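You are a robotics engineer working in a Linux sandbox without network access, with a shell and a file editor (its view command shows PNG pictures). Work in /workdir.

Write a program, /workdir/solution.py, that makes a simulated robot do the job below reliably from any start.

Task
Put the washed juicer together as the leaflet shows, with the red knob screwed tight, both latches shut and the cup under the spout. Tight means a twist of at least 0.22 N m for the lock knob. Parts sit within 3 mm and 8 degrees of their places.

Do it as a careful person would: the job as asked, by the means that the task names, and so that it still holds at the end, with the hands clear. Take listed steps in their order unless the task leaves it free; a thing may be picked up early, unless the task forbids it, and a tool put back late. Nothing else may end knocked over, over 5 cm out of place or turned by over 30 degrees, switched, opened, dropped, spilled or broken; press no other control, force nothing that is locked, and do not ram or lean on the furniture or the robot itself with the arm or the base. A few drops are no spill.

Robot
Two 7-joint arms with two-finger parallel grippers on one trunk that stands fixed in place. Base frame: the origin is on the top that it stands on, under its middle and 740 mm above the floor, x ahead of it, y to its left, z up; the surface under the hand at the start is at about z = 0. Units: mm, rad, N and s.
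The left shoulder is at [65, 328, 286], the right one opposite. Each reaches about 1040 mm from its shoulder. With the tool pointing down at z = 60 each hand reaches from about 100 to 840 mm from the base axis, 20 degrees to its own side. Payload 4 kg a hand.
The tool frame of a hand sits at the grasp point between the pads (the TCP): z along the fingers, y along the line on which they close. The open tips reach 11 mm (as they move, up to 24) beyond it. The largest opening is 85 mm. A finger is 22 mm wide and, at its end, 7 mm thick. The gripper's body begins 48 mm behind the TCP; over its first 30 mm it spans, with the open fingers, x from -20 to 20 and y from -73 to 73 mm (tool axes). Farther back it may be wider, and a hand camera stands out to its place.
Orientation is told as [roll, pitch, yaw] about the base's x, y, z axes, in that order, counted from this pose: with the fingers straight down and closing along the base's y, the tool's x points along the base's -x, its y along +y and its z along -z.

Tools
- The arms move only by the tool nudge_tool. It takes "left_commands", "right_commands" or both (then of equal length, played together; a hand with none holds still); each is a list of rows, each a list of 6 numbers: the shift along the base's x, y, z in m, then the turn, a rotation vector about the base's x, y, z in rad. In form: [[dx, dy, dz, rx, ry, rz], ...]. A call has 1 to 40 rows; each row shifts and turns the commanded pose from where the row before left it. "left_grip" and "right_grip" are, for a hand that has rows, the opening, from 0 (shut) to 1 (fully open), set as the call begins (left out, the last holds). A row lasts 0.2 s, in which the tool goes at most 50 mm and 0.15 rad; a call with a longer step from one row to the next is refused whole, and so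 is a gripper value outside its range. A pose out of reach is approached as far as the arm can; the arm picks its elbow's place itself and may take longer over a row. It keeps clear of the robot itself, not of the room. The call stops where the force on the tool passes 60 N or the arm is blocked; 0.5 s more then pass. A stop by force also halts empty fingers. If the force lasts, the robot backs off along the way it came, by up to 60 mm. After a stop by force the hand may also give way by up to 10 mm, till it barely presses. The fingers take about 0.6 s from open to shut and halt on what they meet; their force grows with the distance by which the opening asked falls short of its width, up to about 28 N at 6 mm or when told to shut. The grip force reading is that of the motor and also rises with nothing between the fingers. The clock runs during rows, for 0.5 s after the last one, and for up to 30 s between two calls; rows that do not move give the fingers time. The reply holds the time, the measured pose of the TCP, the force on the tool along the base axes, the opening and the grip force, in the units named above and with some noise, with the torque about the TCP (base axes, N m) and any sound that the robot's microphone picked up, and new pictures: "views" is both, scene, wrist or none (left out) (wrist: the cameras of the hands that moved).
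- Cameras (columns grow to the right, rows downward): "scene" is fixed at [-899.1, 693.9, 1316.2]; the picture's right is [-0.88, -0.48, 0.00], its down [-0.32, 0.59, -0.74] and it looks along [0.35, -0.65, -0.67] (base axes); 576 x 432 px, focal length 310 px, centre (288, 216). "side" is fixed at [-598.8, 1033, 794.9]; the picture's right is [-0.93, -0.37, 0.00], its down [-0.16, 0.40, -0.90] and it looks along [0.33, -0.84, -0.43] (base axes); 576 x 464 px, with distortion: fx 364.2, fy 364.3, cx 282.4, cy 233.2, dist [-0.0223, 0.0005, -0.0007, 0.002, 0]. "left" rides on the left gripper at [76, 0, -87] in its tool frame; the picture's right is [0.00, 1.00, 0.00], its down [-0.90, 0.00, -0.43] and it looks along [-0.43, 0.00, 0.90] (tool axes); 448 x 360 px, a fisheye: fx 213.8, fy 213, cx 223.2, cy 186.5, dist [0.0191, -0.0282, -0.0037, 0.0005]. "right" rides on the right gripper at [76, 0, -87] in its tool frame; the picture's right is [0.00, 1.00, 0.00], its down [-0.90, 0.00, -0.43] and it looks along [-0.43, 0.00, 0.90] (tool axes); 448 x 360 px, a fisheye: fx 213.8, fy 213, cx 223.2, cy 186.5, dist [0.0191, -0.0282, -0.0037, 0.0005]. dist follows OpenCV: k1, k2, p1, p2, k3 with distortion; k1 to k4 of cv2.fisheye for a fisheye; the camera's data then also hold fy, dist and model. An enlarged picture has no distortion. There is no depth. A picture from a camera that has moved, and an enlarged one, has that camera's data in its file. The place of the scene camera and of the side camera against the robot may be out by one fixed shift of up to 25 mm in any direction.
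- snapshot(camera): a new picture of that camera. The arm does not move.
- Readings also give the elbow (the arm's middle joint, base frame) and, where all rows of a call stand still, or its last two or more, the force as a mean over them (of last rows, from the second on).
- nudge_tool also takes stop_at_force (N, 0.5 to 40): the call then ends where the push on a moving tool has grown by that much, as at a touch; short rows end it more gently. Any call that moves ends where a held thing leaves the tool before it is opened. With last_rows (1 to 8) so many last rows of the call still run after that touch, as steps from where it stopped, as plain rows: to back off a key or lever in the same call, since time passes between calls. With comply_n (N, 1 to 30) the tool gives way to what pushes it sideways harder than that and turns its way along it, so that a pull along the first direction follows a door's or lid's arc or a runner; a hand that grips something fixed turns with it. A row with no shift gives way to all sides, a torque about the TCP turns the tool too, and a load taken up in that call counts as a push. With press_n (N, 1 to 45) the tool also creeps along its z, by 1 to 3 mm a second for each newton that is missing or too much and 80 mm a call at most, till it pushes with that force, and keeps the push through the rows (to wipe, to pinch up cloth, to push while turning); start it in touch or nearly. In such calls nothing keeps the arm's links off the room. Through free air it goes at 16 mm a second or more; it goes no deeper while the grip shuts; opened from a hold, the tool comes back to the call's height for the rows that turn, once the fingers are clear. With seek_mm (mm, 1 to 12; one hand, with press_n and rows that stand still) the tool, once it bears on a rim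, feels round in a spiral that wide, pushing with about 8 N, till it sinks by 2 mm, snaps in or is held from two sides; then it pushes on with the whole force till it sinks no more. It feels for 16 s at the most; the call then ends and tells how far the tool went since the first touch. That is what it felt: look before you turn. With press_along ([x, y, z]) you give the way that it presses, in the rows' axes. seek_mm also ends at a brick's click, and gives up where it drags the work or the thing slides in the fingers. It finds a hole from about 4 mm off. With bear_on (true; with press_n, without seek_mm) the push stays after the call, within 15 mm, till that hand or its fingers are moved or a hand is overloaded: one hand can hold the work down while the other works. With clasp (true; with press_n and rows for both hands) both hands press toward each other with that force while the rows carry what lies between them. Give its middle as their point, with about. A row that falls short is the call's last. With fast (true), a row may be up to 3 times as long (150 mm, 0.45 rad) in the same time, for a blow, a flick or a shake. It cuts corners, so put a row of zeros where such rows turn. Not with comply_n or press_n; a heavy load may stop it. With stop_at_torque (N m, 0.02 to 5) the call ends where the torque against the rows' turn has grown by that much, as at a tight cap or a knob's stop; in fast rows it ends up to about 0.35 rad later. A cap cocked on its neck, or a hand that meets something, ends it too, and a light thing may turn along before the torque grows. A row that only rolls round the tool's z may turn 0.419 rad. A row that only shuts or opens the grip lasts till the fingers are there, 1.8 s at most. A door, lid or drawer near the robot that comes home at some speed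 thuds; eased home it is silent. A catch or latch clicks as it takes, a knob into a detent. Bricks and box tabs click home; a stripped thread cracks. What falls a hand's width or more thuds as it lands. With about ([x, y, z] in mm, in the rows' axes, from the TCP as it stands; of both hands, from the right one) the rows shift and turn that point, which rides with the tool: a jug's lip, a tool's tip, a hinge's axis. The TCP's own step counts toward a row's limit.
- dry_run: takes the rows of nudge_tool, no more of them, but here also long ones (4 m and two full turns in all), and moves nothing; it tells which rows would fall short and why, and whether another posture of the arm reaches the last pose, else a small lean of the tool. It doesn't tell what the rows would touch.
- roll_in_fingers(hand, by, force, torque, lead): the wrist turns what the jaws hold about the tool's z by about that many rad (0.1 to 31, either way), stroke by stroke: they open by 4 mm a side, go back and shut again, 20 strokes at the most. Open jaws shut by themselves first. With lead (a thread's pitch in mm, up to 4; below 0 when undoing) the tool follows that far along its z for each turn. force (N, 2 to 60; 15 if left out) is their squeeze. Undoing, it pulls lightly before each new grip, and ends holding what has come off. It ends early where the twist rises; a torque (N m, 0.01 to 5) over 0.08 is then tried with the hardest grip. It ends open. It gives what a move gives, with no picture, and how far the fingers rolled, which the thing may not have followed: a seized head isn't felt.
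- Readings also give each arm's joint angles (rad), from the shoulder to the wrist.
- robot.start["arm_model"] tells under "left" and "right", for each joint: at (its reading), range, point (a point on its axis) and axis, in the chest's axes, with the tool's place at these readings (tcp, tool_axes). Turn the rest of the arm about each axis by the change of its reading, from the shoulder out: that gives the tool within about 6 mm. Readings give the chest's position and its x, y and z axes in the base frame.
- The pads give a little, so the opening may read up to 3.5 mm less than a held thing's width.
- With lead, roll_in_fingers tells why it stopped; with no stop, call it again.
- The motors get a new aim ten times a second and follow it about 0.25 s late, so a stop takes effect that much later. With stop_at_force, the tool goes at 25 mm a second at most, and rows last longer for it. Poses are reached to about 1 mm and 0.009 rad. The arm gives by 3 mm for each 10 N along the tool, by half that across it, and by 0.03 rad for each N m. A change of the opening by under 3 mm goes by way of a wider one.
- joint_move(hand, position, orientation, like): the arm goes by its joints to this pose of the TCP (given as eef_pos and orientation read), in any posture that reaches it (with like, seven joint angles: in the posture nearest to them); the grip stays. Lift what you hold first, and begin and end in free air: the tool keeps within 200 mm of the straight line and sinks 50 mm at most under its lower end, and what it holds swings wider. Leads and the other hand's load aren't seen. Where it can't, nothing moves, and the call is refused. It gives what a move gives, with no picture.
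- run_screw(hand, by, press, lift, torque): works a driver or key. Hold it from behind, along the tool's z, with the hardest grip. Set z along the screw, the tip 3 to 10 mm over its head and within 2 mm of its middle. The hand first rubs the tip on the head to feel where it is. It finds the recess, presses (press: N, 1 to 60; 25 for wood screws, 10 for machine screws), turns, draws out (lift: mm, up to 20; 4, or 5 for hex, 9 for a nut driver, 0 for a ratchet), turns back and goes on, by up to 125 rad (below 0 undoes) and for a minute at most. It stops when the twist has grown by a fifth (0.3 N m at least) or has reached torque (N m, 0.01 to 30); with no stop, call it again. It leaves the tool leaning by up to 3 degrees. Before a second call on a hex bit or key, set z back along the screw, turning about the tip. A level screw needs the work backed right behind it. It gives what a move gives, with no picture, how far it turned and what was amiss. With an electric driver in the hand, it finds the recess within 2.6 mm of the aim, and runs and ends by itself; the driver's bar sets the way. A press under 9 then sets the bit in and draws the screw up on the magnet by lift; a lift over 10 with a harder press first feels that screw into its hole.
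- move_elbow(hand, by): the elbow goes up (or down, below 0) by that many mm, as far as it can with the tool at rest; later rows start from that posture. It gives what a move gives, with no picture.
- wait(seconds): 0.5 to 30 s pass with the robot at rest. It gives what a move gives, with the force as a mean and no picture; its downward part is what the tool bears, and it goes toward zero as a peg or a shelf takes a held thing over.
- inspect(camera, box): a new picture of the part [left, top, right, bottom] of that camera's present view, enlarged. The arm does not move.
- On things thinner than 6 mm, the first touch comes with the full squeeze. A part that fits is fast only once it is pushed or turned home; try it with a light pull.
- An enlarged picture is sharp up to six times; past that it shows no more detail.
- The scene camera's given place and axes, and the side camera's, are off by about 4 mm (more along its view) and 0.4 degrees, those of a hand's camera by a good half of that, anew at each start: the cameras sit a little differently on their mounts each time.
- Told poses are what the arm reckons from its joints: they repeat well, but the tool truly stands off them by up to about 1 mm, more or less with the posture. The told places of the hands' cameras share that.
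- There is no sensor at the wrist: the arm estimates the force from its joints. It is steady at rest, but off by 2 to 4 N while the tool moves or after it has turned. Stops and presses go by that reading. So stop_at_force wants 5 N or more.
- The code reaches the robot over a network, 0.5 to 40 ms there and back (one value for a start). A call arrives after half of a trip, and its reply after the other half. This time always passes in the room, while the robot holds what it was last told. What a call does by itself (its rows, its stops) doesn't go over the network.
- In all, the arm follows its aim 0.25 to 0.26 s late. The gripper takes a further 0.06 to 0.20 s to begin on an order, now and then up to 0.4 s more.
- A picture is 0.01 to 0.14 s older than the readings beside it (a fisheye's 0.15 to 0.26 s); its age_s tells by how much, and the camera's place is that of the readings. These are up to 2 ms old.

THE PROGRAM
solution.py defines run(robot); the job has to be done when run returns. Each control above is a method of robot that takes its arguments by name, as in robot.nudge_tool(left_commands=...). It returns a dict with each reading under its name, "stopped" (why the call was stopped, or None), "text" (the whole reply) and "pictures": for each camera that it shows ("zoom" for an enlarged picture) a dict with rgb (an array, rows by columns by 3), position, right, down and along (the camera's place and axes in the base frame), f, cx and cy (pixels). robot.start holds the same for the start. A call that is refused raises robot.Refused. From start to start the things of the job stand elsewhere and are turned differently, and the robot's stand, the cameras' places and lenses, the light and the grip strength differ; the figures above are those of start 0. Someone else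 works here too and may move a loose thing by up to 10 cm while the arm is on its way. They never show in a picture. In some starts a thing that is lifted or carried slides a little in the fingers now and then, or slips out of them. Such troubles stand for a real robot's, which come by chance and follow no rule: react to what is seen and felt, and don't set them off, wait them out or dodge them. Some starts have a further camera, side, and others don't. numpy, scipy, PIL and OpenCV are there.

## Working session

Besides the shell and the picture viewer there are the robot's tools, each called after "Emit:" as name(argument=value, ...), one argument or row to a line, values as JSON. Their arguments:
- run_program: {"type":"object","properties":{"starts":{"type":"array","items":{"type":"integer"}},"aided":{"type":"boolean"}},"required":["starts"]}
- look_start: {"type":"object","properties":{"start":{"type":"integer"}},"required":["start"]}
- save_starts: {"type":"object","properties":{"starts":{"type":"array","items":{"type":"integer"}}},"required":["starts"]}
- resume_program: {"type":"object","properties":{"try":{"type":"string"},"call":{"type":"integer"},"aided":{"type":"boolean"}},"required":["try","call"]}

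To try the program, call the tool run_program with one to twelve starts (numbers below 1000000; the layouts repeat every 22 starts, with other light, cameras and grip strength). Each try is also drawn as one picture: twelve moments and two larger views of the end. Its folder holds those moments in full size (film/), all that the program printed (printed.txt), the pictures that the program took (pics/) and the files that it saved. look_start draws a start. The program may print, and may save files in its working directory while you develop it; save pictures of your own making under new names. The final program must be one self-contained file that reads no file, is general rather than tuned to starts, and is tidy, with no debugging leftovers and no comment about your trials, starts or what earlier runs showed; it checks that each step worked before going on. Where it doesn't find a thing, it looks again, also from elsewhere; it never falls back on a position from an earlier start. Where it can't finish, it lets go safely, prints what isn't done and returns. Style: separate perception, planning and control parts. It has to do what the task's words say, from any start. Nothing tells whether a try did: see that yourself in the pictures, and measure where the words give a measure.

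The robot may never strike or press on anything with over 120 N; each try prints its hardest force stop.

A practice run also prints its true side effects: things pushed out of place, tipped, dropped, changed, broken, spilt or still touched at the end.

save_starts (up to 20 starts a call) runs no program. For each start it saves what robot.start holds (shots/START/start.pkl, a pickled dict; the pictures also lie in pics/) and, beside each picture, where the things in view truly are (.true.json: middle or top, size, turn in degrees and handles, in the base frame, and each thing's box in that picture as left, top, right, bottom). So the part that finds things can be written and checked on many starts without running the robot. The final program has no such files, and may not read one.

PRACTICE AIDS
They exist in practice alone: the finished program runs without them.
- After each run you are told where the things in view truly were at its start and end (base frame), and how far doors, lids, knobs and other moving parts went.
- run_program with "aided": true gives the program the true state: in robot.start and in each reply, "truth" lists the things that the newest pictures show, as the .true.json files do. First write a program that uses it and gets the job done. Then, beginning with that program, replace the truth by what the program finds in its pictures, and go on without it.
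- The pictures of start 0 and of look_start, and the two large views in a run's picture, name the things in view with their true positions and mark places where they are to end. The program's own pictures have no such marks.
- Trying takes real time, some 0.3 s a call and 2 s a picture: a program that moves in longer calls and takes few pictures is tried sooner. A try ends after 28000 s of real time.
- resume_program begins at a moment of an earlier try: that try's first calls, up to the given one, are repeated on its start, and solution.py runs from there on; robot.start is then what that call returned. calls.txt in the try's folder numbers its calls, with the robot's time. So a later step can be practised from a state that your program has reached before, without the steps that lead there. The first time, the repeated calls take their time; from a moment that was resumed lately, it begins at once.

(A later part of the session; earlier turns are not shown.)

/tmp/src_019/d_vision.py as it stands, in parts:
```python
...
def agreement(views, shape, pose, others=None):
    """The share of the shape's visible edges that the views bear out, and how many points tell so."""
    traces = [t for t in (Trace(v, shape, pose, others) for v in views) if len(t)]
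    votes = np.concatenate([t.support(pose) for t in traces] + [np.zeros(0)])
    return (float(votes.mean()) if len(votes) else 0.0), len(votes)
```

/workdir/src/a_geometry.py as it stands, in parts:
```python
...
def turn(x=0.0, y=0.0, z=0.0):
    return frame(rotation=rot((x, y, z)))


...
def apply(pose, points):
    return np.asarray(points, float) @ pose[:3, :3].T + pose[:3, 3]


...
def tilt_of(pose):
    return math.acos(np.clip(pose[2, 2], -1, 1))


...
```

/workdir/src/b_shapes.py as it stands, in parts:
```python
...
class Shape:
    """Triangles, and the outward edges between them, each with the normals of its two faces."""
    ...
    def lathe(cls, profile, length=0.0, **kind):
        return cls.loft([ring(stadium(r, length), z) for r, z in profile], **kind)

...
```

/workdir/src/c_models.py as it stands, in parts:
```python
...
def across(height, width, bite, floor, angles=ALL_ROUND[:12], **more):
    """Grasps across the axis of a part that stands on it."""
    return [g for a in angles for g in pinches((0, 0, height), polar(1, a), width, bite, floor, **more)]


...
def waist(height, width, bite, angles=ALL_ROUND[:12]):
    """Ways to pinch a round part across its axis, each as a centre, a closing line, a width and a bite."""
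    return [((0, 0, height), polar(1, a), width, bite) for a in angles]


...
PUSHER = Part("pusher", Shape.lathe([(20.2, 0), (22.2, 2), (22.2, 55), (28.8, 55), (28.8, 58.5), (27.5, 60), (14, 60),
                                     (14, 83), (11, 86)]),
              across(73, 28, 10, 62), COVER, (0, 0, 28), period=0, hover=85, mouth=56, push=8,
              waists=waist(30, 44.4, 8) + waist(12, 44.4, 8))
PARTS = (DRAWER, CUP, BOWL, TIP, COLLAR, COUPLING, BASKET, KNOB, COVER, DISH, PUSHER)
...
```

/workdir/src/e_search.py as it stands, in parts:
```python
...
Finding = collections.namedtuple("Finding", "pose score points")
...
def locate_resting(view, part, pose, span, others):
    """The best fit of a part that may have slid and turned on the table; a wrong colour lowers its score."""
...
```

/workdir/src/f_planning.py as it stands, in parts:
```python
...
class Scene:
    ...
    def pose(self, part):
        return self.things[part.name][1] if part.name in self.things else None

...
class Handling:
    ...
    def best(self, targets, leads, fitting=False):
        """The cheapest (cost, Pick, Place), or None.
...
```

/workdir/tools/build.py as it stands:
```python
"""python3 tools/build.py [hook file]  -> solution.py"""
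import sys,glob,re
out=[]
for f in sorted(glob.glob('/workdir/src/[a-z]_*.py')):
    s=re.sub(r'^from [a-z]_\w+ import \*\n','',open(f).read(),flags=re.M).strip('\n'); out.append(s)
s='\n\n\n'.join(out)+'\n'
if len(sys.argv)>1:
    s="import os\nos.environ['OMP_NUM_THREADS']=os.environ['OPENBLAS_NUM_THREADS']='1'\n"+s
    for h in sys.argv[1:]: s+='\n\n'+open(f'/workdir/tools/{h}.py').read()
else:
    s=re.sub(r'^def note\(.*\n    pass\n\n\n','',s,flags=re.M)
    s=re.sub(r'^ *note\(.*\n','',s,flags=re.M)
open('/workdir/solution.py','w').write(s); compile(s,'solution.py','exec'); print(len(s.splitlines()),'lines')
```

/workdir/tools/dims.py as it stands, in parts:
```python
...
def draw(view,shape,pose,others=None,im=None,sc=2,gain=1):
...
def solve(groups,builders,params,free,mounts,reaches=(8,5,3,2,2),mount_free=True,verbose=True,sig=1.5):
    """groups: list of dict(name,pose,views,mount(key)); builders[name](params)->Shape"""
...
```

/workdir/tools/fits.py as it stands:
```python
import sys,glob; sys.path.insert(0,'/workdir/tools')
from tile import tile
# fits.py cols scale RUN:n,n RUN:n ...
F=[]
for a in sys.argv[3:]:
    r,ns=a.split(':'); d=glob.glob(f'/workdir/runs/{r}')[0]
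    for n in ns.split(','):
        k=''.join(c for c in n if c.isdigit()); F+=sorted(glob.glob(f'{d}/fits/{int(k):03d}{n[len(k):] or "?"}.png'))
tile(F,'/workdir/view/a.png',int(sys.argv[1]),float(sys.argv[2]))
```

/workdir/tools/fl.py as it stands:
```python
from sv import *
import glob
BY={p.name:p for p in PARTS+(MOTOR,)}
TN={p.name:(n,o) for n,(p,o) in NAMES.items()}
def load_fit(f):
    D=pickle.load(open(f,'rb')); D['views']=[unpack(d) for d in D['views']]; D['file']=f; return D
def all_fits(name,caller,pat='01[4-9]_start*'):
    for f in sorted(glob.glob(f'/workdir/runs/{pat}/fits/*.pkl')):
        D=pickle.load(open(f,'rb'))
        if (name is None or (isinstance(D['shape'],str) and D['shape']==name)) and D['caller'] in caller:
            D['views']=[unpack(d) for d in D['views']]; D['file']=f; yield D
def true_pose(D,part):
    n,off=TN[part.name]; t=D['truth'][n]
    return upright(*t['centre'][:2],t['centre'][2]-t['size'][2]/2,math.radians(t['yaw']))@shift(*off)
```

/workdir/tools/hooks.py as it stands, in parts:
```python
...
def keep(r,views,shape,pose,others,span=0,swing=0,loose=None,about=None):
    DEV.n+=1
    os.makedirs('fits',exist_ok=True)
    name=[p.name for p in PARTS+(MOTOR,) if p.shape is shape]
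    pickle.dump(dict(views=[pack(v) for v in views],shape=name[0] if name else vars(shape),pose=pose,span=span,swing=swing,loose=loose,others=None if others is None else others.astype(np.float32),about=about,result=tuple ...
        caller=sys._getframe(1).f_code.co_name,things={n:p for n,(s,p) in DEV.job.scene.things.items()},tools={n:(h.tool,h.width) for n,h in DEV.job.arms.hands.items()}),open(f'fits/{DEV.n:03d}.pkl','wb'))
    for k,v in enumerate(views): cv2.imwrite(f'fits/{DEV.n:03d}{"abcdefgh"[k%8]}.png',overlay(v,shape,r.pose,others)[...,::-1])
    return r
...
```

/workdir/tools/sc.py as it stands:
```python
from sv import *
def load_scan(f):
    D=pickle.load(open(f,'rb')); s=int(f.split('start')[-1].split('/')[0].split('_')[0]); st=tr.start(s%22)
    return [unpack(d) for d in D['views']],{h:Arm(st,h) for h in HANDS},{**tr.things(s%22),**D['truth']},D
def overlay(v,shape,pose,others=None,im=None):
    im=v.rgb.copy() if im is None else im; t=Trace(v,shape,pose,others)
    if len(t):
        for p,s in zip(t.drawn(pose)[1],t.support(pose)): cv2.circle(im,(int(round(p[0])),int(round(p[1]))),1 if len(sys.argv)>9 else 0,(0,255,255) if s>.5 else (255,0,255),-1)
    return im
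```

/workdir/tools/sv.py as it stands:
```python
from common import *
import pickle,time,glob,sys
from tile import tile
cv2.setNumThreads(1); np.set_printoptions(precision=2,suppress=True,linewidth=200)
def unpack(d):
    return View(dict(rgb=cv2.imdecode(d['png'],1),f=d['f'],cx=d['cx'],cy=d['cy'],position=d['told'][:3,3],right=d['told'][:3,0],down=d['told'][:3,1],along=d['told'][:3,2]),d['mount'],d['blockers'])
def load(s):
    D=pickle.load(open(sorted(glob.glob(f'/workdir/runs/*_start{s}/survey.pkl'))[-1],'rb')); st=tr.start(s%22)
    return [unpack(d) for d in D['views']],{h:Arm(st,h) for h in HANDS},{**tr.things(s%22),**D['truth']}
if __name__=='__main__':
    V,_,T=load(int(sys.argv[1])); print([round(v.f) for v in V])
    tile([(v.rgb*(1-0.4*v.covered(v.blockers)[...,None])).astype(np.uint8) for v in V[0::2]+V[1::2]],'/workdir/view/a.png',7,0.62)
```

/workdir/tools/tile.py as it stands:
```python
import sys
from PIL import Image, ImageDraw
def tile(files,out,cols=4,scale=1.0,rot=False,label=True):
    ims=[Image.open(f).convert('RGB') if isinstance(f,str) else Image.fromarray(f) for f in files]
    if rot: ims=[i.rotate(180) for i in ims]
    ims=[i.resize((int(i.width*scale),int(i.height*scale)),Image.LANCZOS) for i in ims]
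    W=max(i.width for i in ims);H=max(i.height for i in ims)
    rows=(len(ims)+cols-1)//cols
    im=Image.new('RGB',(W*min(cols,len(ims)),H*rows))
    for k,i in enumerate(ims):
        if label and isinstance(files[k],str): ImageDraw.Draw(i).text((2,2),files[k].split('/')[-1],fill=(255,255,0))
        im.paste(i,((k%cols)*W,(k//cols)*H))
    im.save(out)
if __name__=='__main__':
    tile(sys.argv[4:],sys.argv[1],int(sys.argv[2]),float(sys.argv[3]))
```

View /workdir/view/a.png

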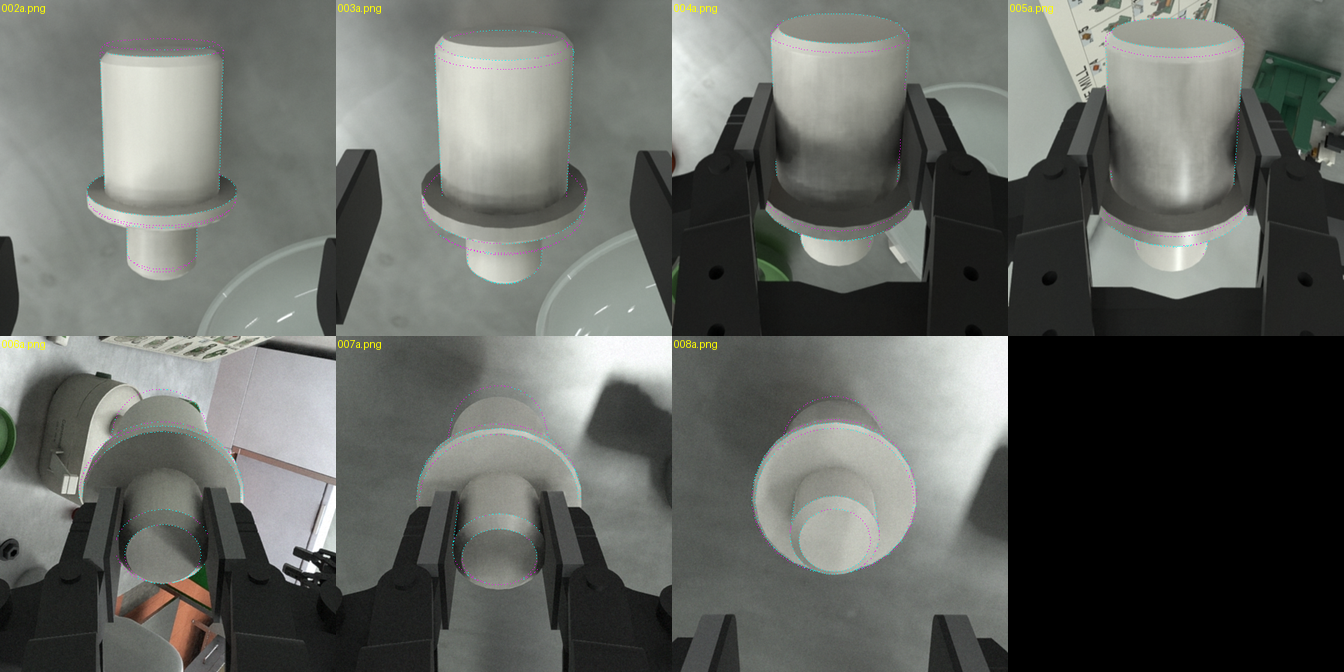

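```bash
cd /workdir; cat tools/dims.py; cat tools/d9.py | head -40; python3 tools/fits.py 2 1.5 022_start50:3,7
```

```text
"""offline: fit model dimensions + poses + mount to saved close-ups"""
import sys; sys.path.insert(0,'/workdir/tools'); sys.path.insert(0,'/workdir/src')
from d_vision import *
from show import load
from tile import tile
def draw(view,shape,pose,others=None,im=None,sc=2,gain=1):
    if im is None:
        im=cv2.resize(view.rgb,None,fx=sc,fy=sc,interpolation=cv2.INTER_CUBIC)
        if gain!=1: im=(255*(im/255.)**(1/gain)).astype(np.uint8)
    t=Trace(view,shape,pose,others,step=3.5)
    if len(t):
        _,px,_=t.drawn(pose); ok=t.support(pose)
        for p,o in zip((px+.5)*sc-.5,ok): cv2.circle(im,(int(round(p[0]*16)),int(round(p[1]*16))),13,(0,255,255) if o>.3 else (255,0,255),-1,cv2.LINE_AA,4)
    return im
def solve(groups,builders,params,free,mounts,reaches=(8,5,3,2,2),mount_free=True,verbose=True,sig=1.5):
    """groups: list of dict(name,pose,views,mount(key)); builders[name](params)->Shape"""
    p0=dict(params); keys=list(mounts); nv=sum(len(g['views']) for g in groups)
    nP=len(free); N=nP+6*len(groups)+6*len(keys)+6*nv
    sp=np.r_[[sig]*nP,[3,3,.02,1e-4,1e-4,.2]*len(groups),([2.2,2.2,2.2,.004,.004,.004] if mount_free else [1e-4]*3+[1e-6]*3)*len(keys),[.35,.35,.35,.0008,.0008,.0008]*nv]
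    x=np.zeros(N); G0=[g['pose'].copy() for g in groups]; M0={k:mounts[k].copy() for k in keys}
    for reach in reaches:
        names={g['name'] for g in groups}; sh={n:builders[n](params) for n in names}; dsh={}
        for j,k in enumerate(free):
            n=k.split('.')[0]; q=dict(params); q[k]+=0.01; s=builders[n](q)
            if s.edges.shape==sh[n].edges.shape: dsh[j]=(n,(s.edges-sh[n].edges)/0.01)
        for it in range(2):
            A=[];b=[];w=[]; vi=0
            if it: sh={n:builders[n](params) for n in names}
            for gi,g in enumerate(groups):
                for v in g['views']:
                    o=nP+6*len(groups)+6*len(keys)+6*vi; vi+=1
                    v.mount=mounts[g['mount']]@twist(x[o:o+6])
                    t=Trace(v,sh[g['name']],g['pose'],g.get('others'))
                    if not len(t): continue
                    local,normal,off,plain=t.measure(g['pose'],reach); d=local[:,2:]
                    pull=v.f/d*np.hstack([normal,-(normal*local[:,:2]/d).sum(1,keepdims=True)]); own=pull@(inverse(v.pose)@g['pose'])[:3,:3]
                    R=np.zeros((len(t),N)); R[:,nP+6*gi:nP+6*gi+6]=np.hstack([own,np.cross(t.points,own)])
                    c=np.hstack([-pull,-np.cross(local,pull)]); m=nP+6*len(groups)+6*keys.index(g['mount']); R[:,m:m+6]=c; R[:,o:o+6]=c
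                    for j,(n,de) in dsh.items():
                        if n==g['name'] and de.shape==sh[n].edges.shape: R[:,j]=((de[t.edge,0]*(1-t.share[:,None])+de[t.edge,1]*t.share[:,None])*own).sum(1)
                    A.append(R*sp); b.append(off); w.append(plain)
            A=np.vstack(A);b=np.concatenate(b);w=np.concatenate(w); c=np.zeros(N)
            for width in(reach,reach*.6,reach*.4):
                W=w/(1+((b-A@c)/width)**2)**2*.3; H=(A.T*W)@A+np.eye(N); c=np.linalg.solve(H,(A.T*W)@b-x/sp)
            x+=c*sp
            for j,k in enumerate(free): params[k]=p0[k]+x[j]
            for gi,g in enumerate(groups): g['pose']=G0[gi]@twist(x[nP+6*gi:nP+6*gi+6])
            for i,k in enumerate(keys): m=nP+6*len(groups)+6*i; mounts[k]=M0[k]@twist(x[m:m+6])
    sd=np.sqrt(np.diag(np.linalg.inv(H)))*sp
    if verbose:
        print('; '.join(f'{k} {params[k]:.2f}({sd[j]:.2f})' for j,k in enumerate(free)))
        for k in keys: print(k,np.round(mounts[k][:3,3],2),np.round(np.degrees(rotvec(mounts[k][:3,:3])),2))
    return params
from dims import *
import pickle,glob
G,mounts=pickle.load(open('/tmp/G7.pkl','rb'))
def unpack(d): 
    v=View(dict(rgb=cv2.imdecode(d['png'],1),f=d['f'],cx=d['cx'],cy=d['cy'],position=d['told'][:3,3],right=d['told'][:3,0],down=d['told'][:3,1],along=d['told'][:3,2]),d['mount'],d['blockers']); return v
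sh=pickle.load(open('/workdir/runs/007_start21/shots.pkl','rb')); ss=sh[12:15]; t=ss[0]['truth']['tasting cup']
gs=[dict(name='cup',pose=upright(*t['centre'][:2],0,0),views=[View(s) for s in ss],mount='a')]; M={'a':frame([2.8,-1.14,-2.3],rot(np.radians([.28,.06,.02])))}
for r,ns in(('011_start14',(11,12)),('011_start19',(10,11))):
    D=[pickle.load(open(f'/workdir/runs/{r}/fits/{n:03d}.pkl','rb')) for n in ns]; t=D[0]['truth']['tasting cup']
    gs.append(dict(name='cup',pose=upright(*t['centre'][:2],0,0),views=[unpack(d['views'][0]) for d in D],mount=r)); M[r]=D[0]['views'][0]['mount']
P={'cup.'+k:v for k,v in dict(r0=23.,r1=28.3,R=28.6,z=78.7,a=1.2).items()}
def cup(p):
    g=type('O',(),{k[4:]:v for k,v in p.items()})
    rim=[(g.R+g.a*math.cos(a),g.z+g.a*math.sin(a)) for a in np.linspace(-1.57,4.19,12)]
    return Shape.lathe([(g.r0,0),(g.r1,78)],clear=True,smooth=True)+Shape.lathe(rim,hollow=True,smooth=True)
solve(gs,{'cup':cup},P,list(P),M,reaches=(10,8,5,3,2),mount_free=False)
for g in gs: print(g['pose'][:3,3])
tile([draw(v,cup(P),g['pose'],sc=1,gain=1.2) for g in gs for v in g['views']],'/workdir/view/a.png',4,1)
```

View /workdir/view/a.png

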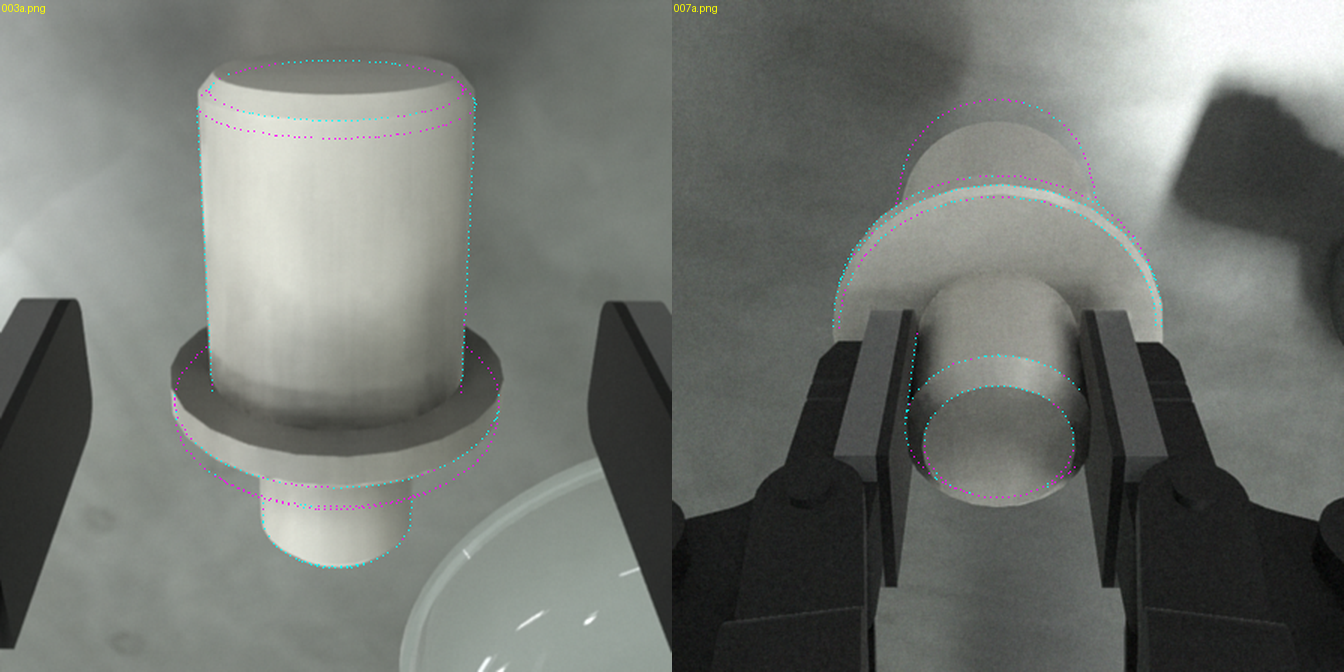

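```bash
cd /workdir/tools; export OMP_NUM_THREADS=1 OPENBLAS_NUM_THREADS=1; sed -i "s/\[3,3,.02,1e-4,1e-4,.2\]\*len(groups)/np.concatenate([g.get('sp',[3,3,.02,1e-4,1e-4,.2]) for g in groups])/" dims.py; cat > d10.py <<'E'
from dims import *
from fl import *
gs=[]; M={}
def add(r,ns,sp,pose=None):
    D=[load_fit(f'/workdir/runs/{r}/fits/{n:03d}.pkl') for n in ns]; M[r]=D[0]['views'][0].mount.copy()
    gs.append(dict(name='p',pose=D[0]['result'][0] if pose is None else pose(D[0]),views=[d['views'][0] for d in D],mount=r,sp=sp))
L=[3,3,3,.03,.03,1e-4]
add('022_start50',(2,3),L)
for n in (4,5,6,7): add('022_start50',(n,),L)
add('022_start50',(8,),[3,3,.1,1e-4,1e-4,1e-4],lambda D:true_pose(D,PUSHER))
for r in ('015_start23','015_start25','015_start30','015_start36','015_start33'):
    F=[D for D in all_fits('pusher',('locate_resting','locate'),r) if D['loose'] is not None and D['loose'][0]==5][:2]
    if len(F)==2: add(r,[int(D['file'][-7:-4]) for D in F],[3,3,.1,1e-4,1e-4,1e-4],lambda D:true_pose(D,PUSHER))
P={'p.'+k:v for k,v in dict(r0=19.5,zc=3.,r1=22.2,z1=52.,R=29.,z2=58.,r2=14.,z3=83.,r3=11.).items()}
def mk(p):
    g=type('O',(),{k[2:]:v for k,v in p.items()})
    return Shape.lathe([(g.r0,0),(g.r1,g.zc),(g.r1,g.z1),(g.R,g.z1),(g.R,g.z2),(g.r2,g.z2),(g.r2,g.z3),(g.r3,86)])
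solve(gs,{'p':mk},P,list(P),M,reaches=(14,10,8,5,3,2,2),mount_free=False)
print([round(agreement(g['views'],mk(P),g['pose'])[0],2) for g in gs])
tile([draw(v,mk(P),g['pose'],sc=1,gain=1.2) for g in gs for v in g['views']][:12],'/workdir/view/a.png',4,.75)
E
timeout 500 python3 d10.py | cut -c1-300 | grep -v "^0[12]"
```

```text
p.r0 19.49(0.11); p.zc 3.01(0.06); p.r1 22.07(0.03); p.z1 51.89(0.06); p.R 28.90(0.02); p.z2 56.72(0.05); p.r2 13.95(0.02); p.z3 83.03(0.05); p.r3 10.96(0.02)
[0.85, 0.88, 0.8, 0.79, 0.84, 0.78, 0.84, 0.86, 0.89, 0.83, 0.89]
```

View /workdir/view/a.png

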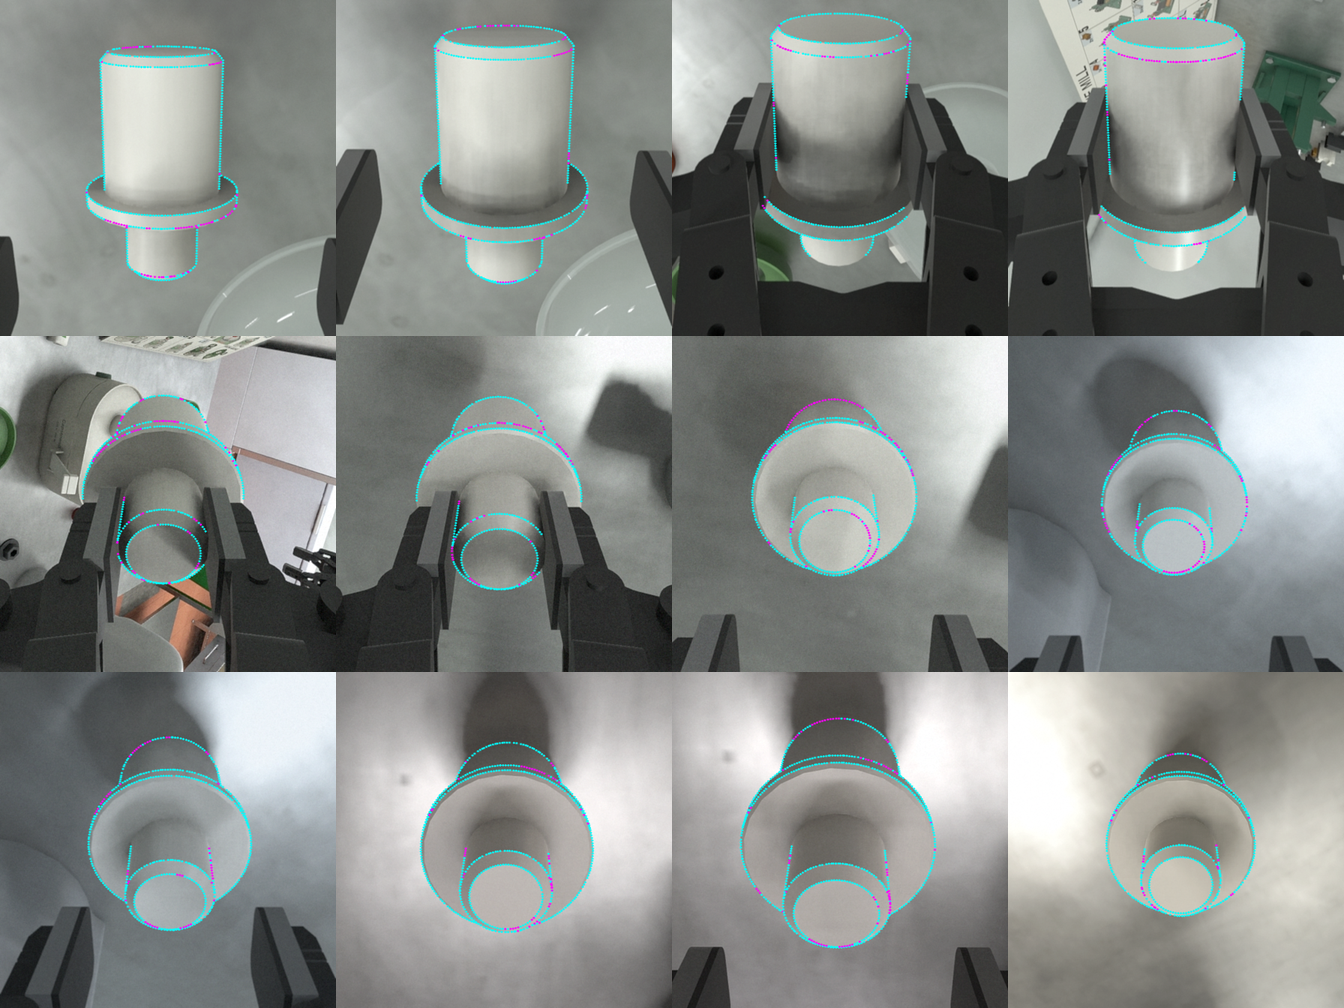

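```bash
cd /workdir/tools; export OMP_NUM_THREADS=1 OPENBLAS_NUM_THREADS=1; python3 - <<'E'
import sys; sys.path.insert(0,'/workdir/tools'); from ed import sub
sub('c','''Shape.lathe([(20.2, 0), (22.2, 2), (22.2, 55), (28.8, 55), (28.8, 58.5), (27.5, 60), (14, 60),
                                     (14, 83), (11, 86)]),
              across(73, 28, 10, 62)''','''Shape.lathe([(19.5, 0), (22.1, 3), (22.1, 52), (28.9, 52), (28.9, 56.8), (14, 56.8), (14, 83), (11, 86)]),
              across(71, 28, 10, 59)''')
sub('c','waist(30, 44.4, 8) + waist(12, 44.4, 8)','waist(32, 44.2, 8) + waist(14, 44.2, 8)')
E
cat > t3.py <<'E'
from sc import *
from dims import draw
BY={p.name:p for p in PARTS}; ims=[]; keep=[]
for f in sorted(glob.glob('/workdir/runs/020_*/close.pkl')):
    for name,d,t in pickle.load(open(f,'rb')):
        v=unpack(d); p=BY[name]; best=Finding(None,0,0)
        for r in p.rests:
            if abs(math.degrees(tilt_of(r.pose))-t['tilt'])>15: continue
            for a in np.linspace(0,r.period,24 if r.period>2 else 3 if r.period else 1,endpoint=False):
                s=turn(z=a)@r.pose; s[:2,3]+=np.array(t['centre'][:2])-apply(s,p.middle)[:2]
                b=locate_resting(v,p,s,7,None)
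                if b.score>best.score: best=b
        print(len(ims),f[14:26],name,t['tilt'],t['centre'],f'{best.score:.2f}',None if best.pose is None else apply(best.pose,p.middle))
        ims.append(v.rgb if best.pose is None else draw(v,p.shape,best.pose,sc=1)); keep.append((name,d,t,best.pose))
pickle.dump(keep,open('/tmp/close_all.pkl','wb'))
tile(ims,'/workdir/view/a.png',5,.62)
E
timeout 550 python3 t3.py
```

```text
Traceback (most recent call last):
  File "/workdir/tools/t3.py", line 16, in <module>
    tile(ims,'/workdir/view/a.png',5,.62)
    ~~~~^^^^^^^^^^^^^^^^^^^^^^^^^^^^^^^^^
  File "/workdir/tools/tile.py", line 7, in tile
    W=max(i.width for i in ims);H=max(i.height for i in ims)
ValueError: max() iterable argument is empty
```

View /workdir/view/a.png

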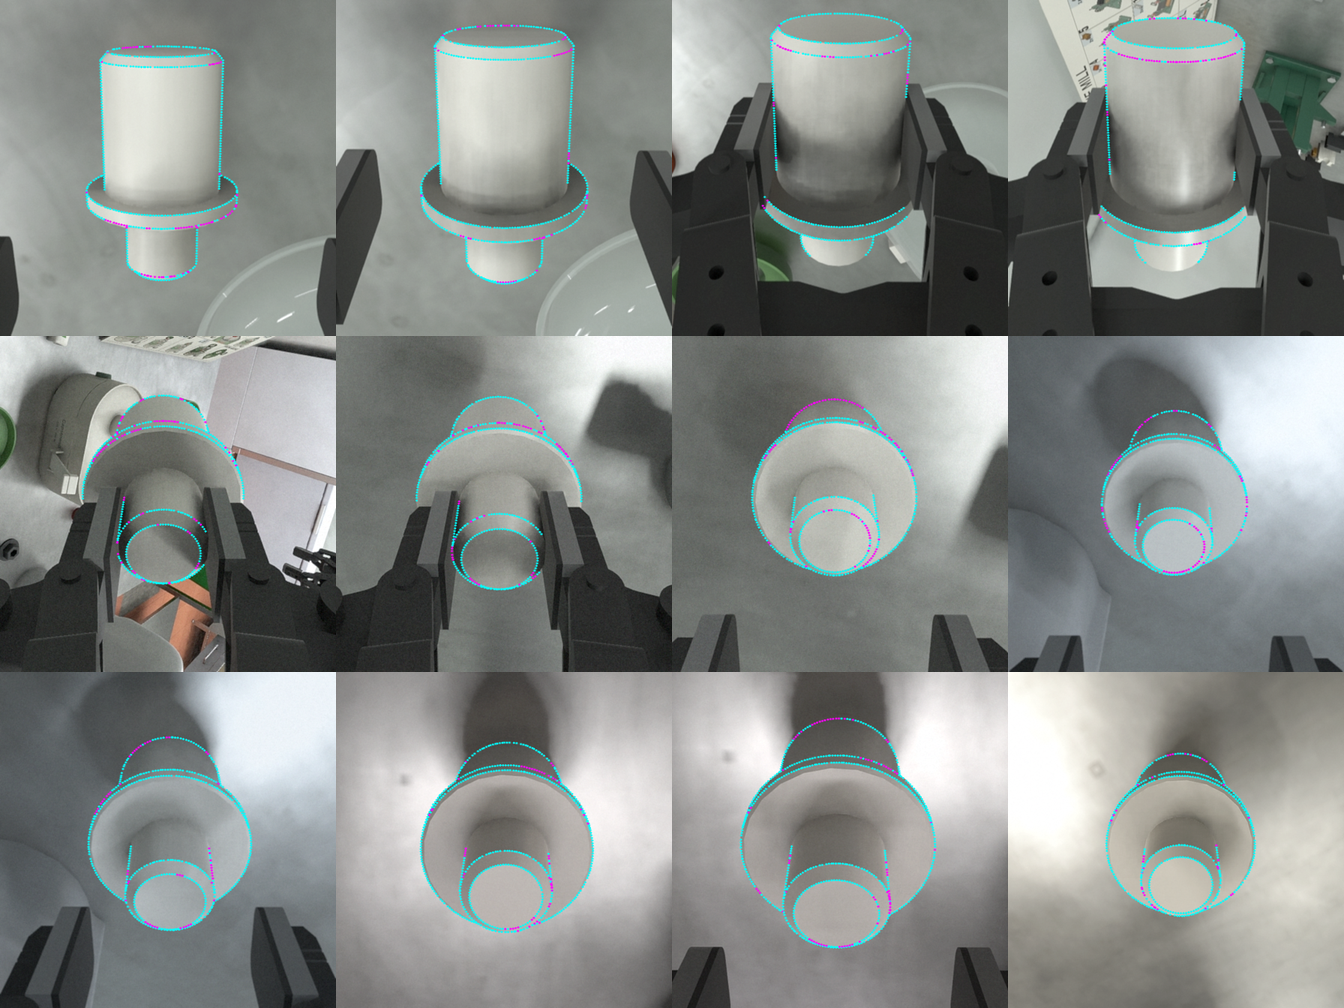

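```bash
cd /workdir; python3 tools/build.py hooks x1
```

```text
2563 lines
```

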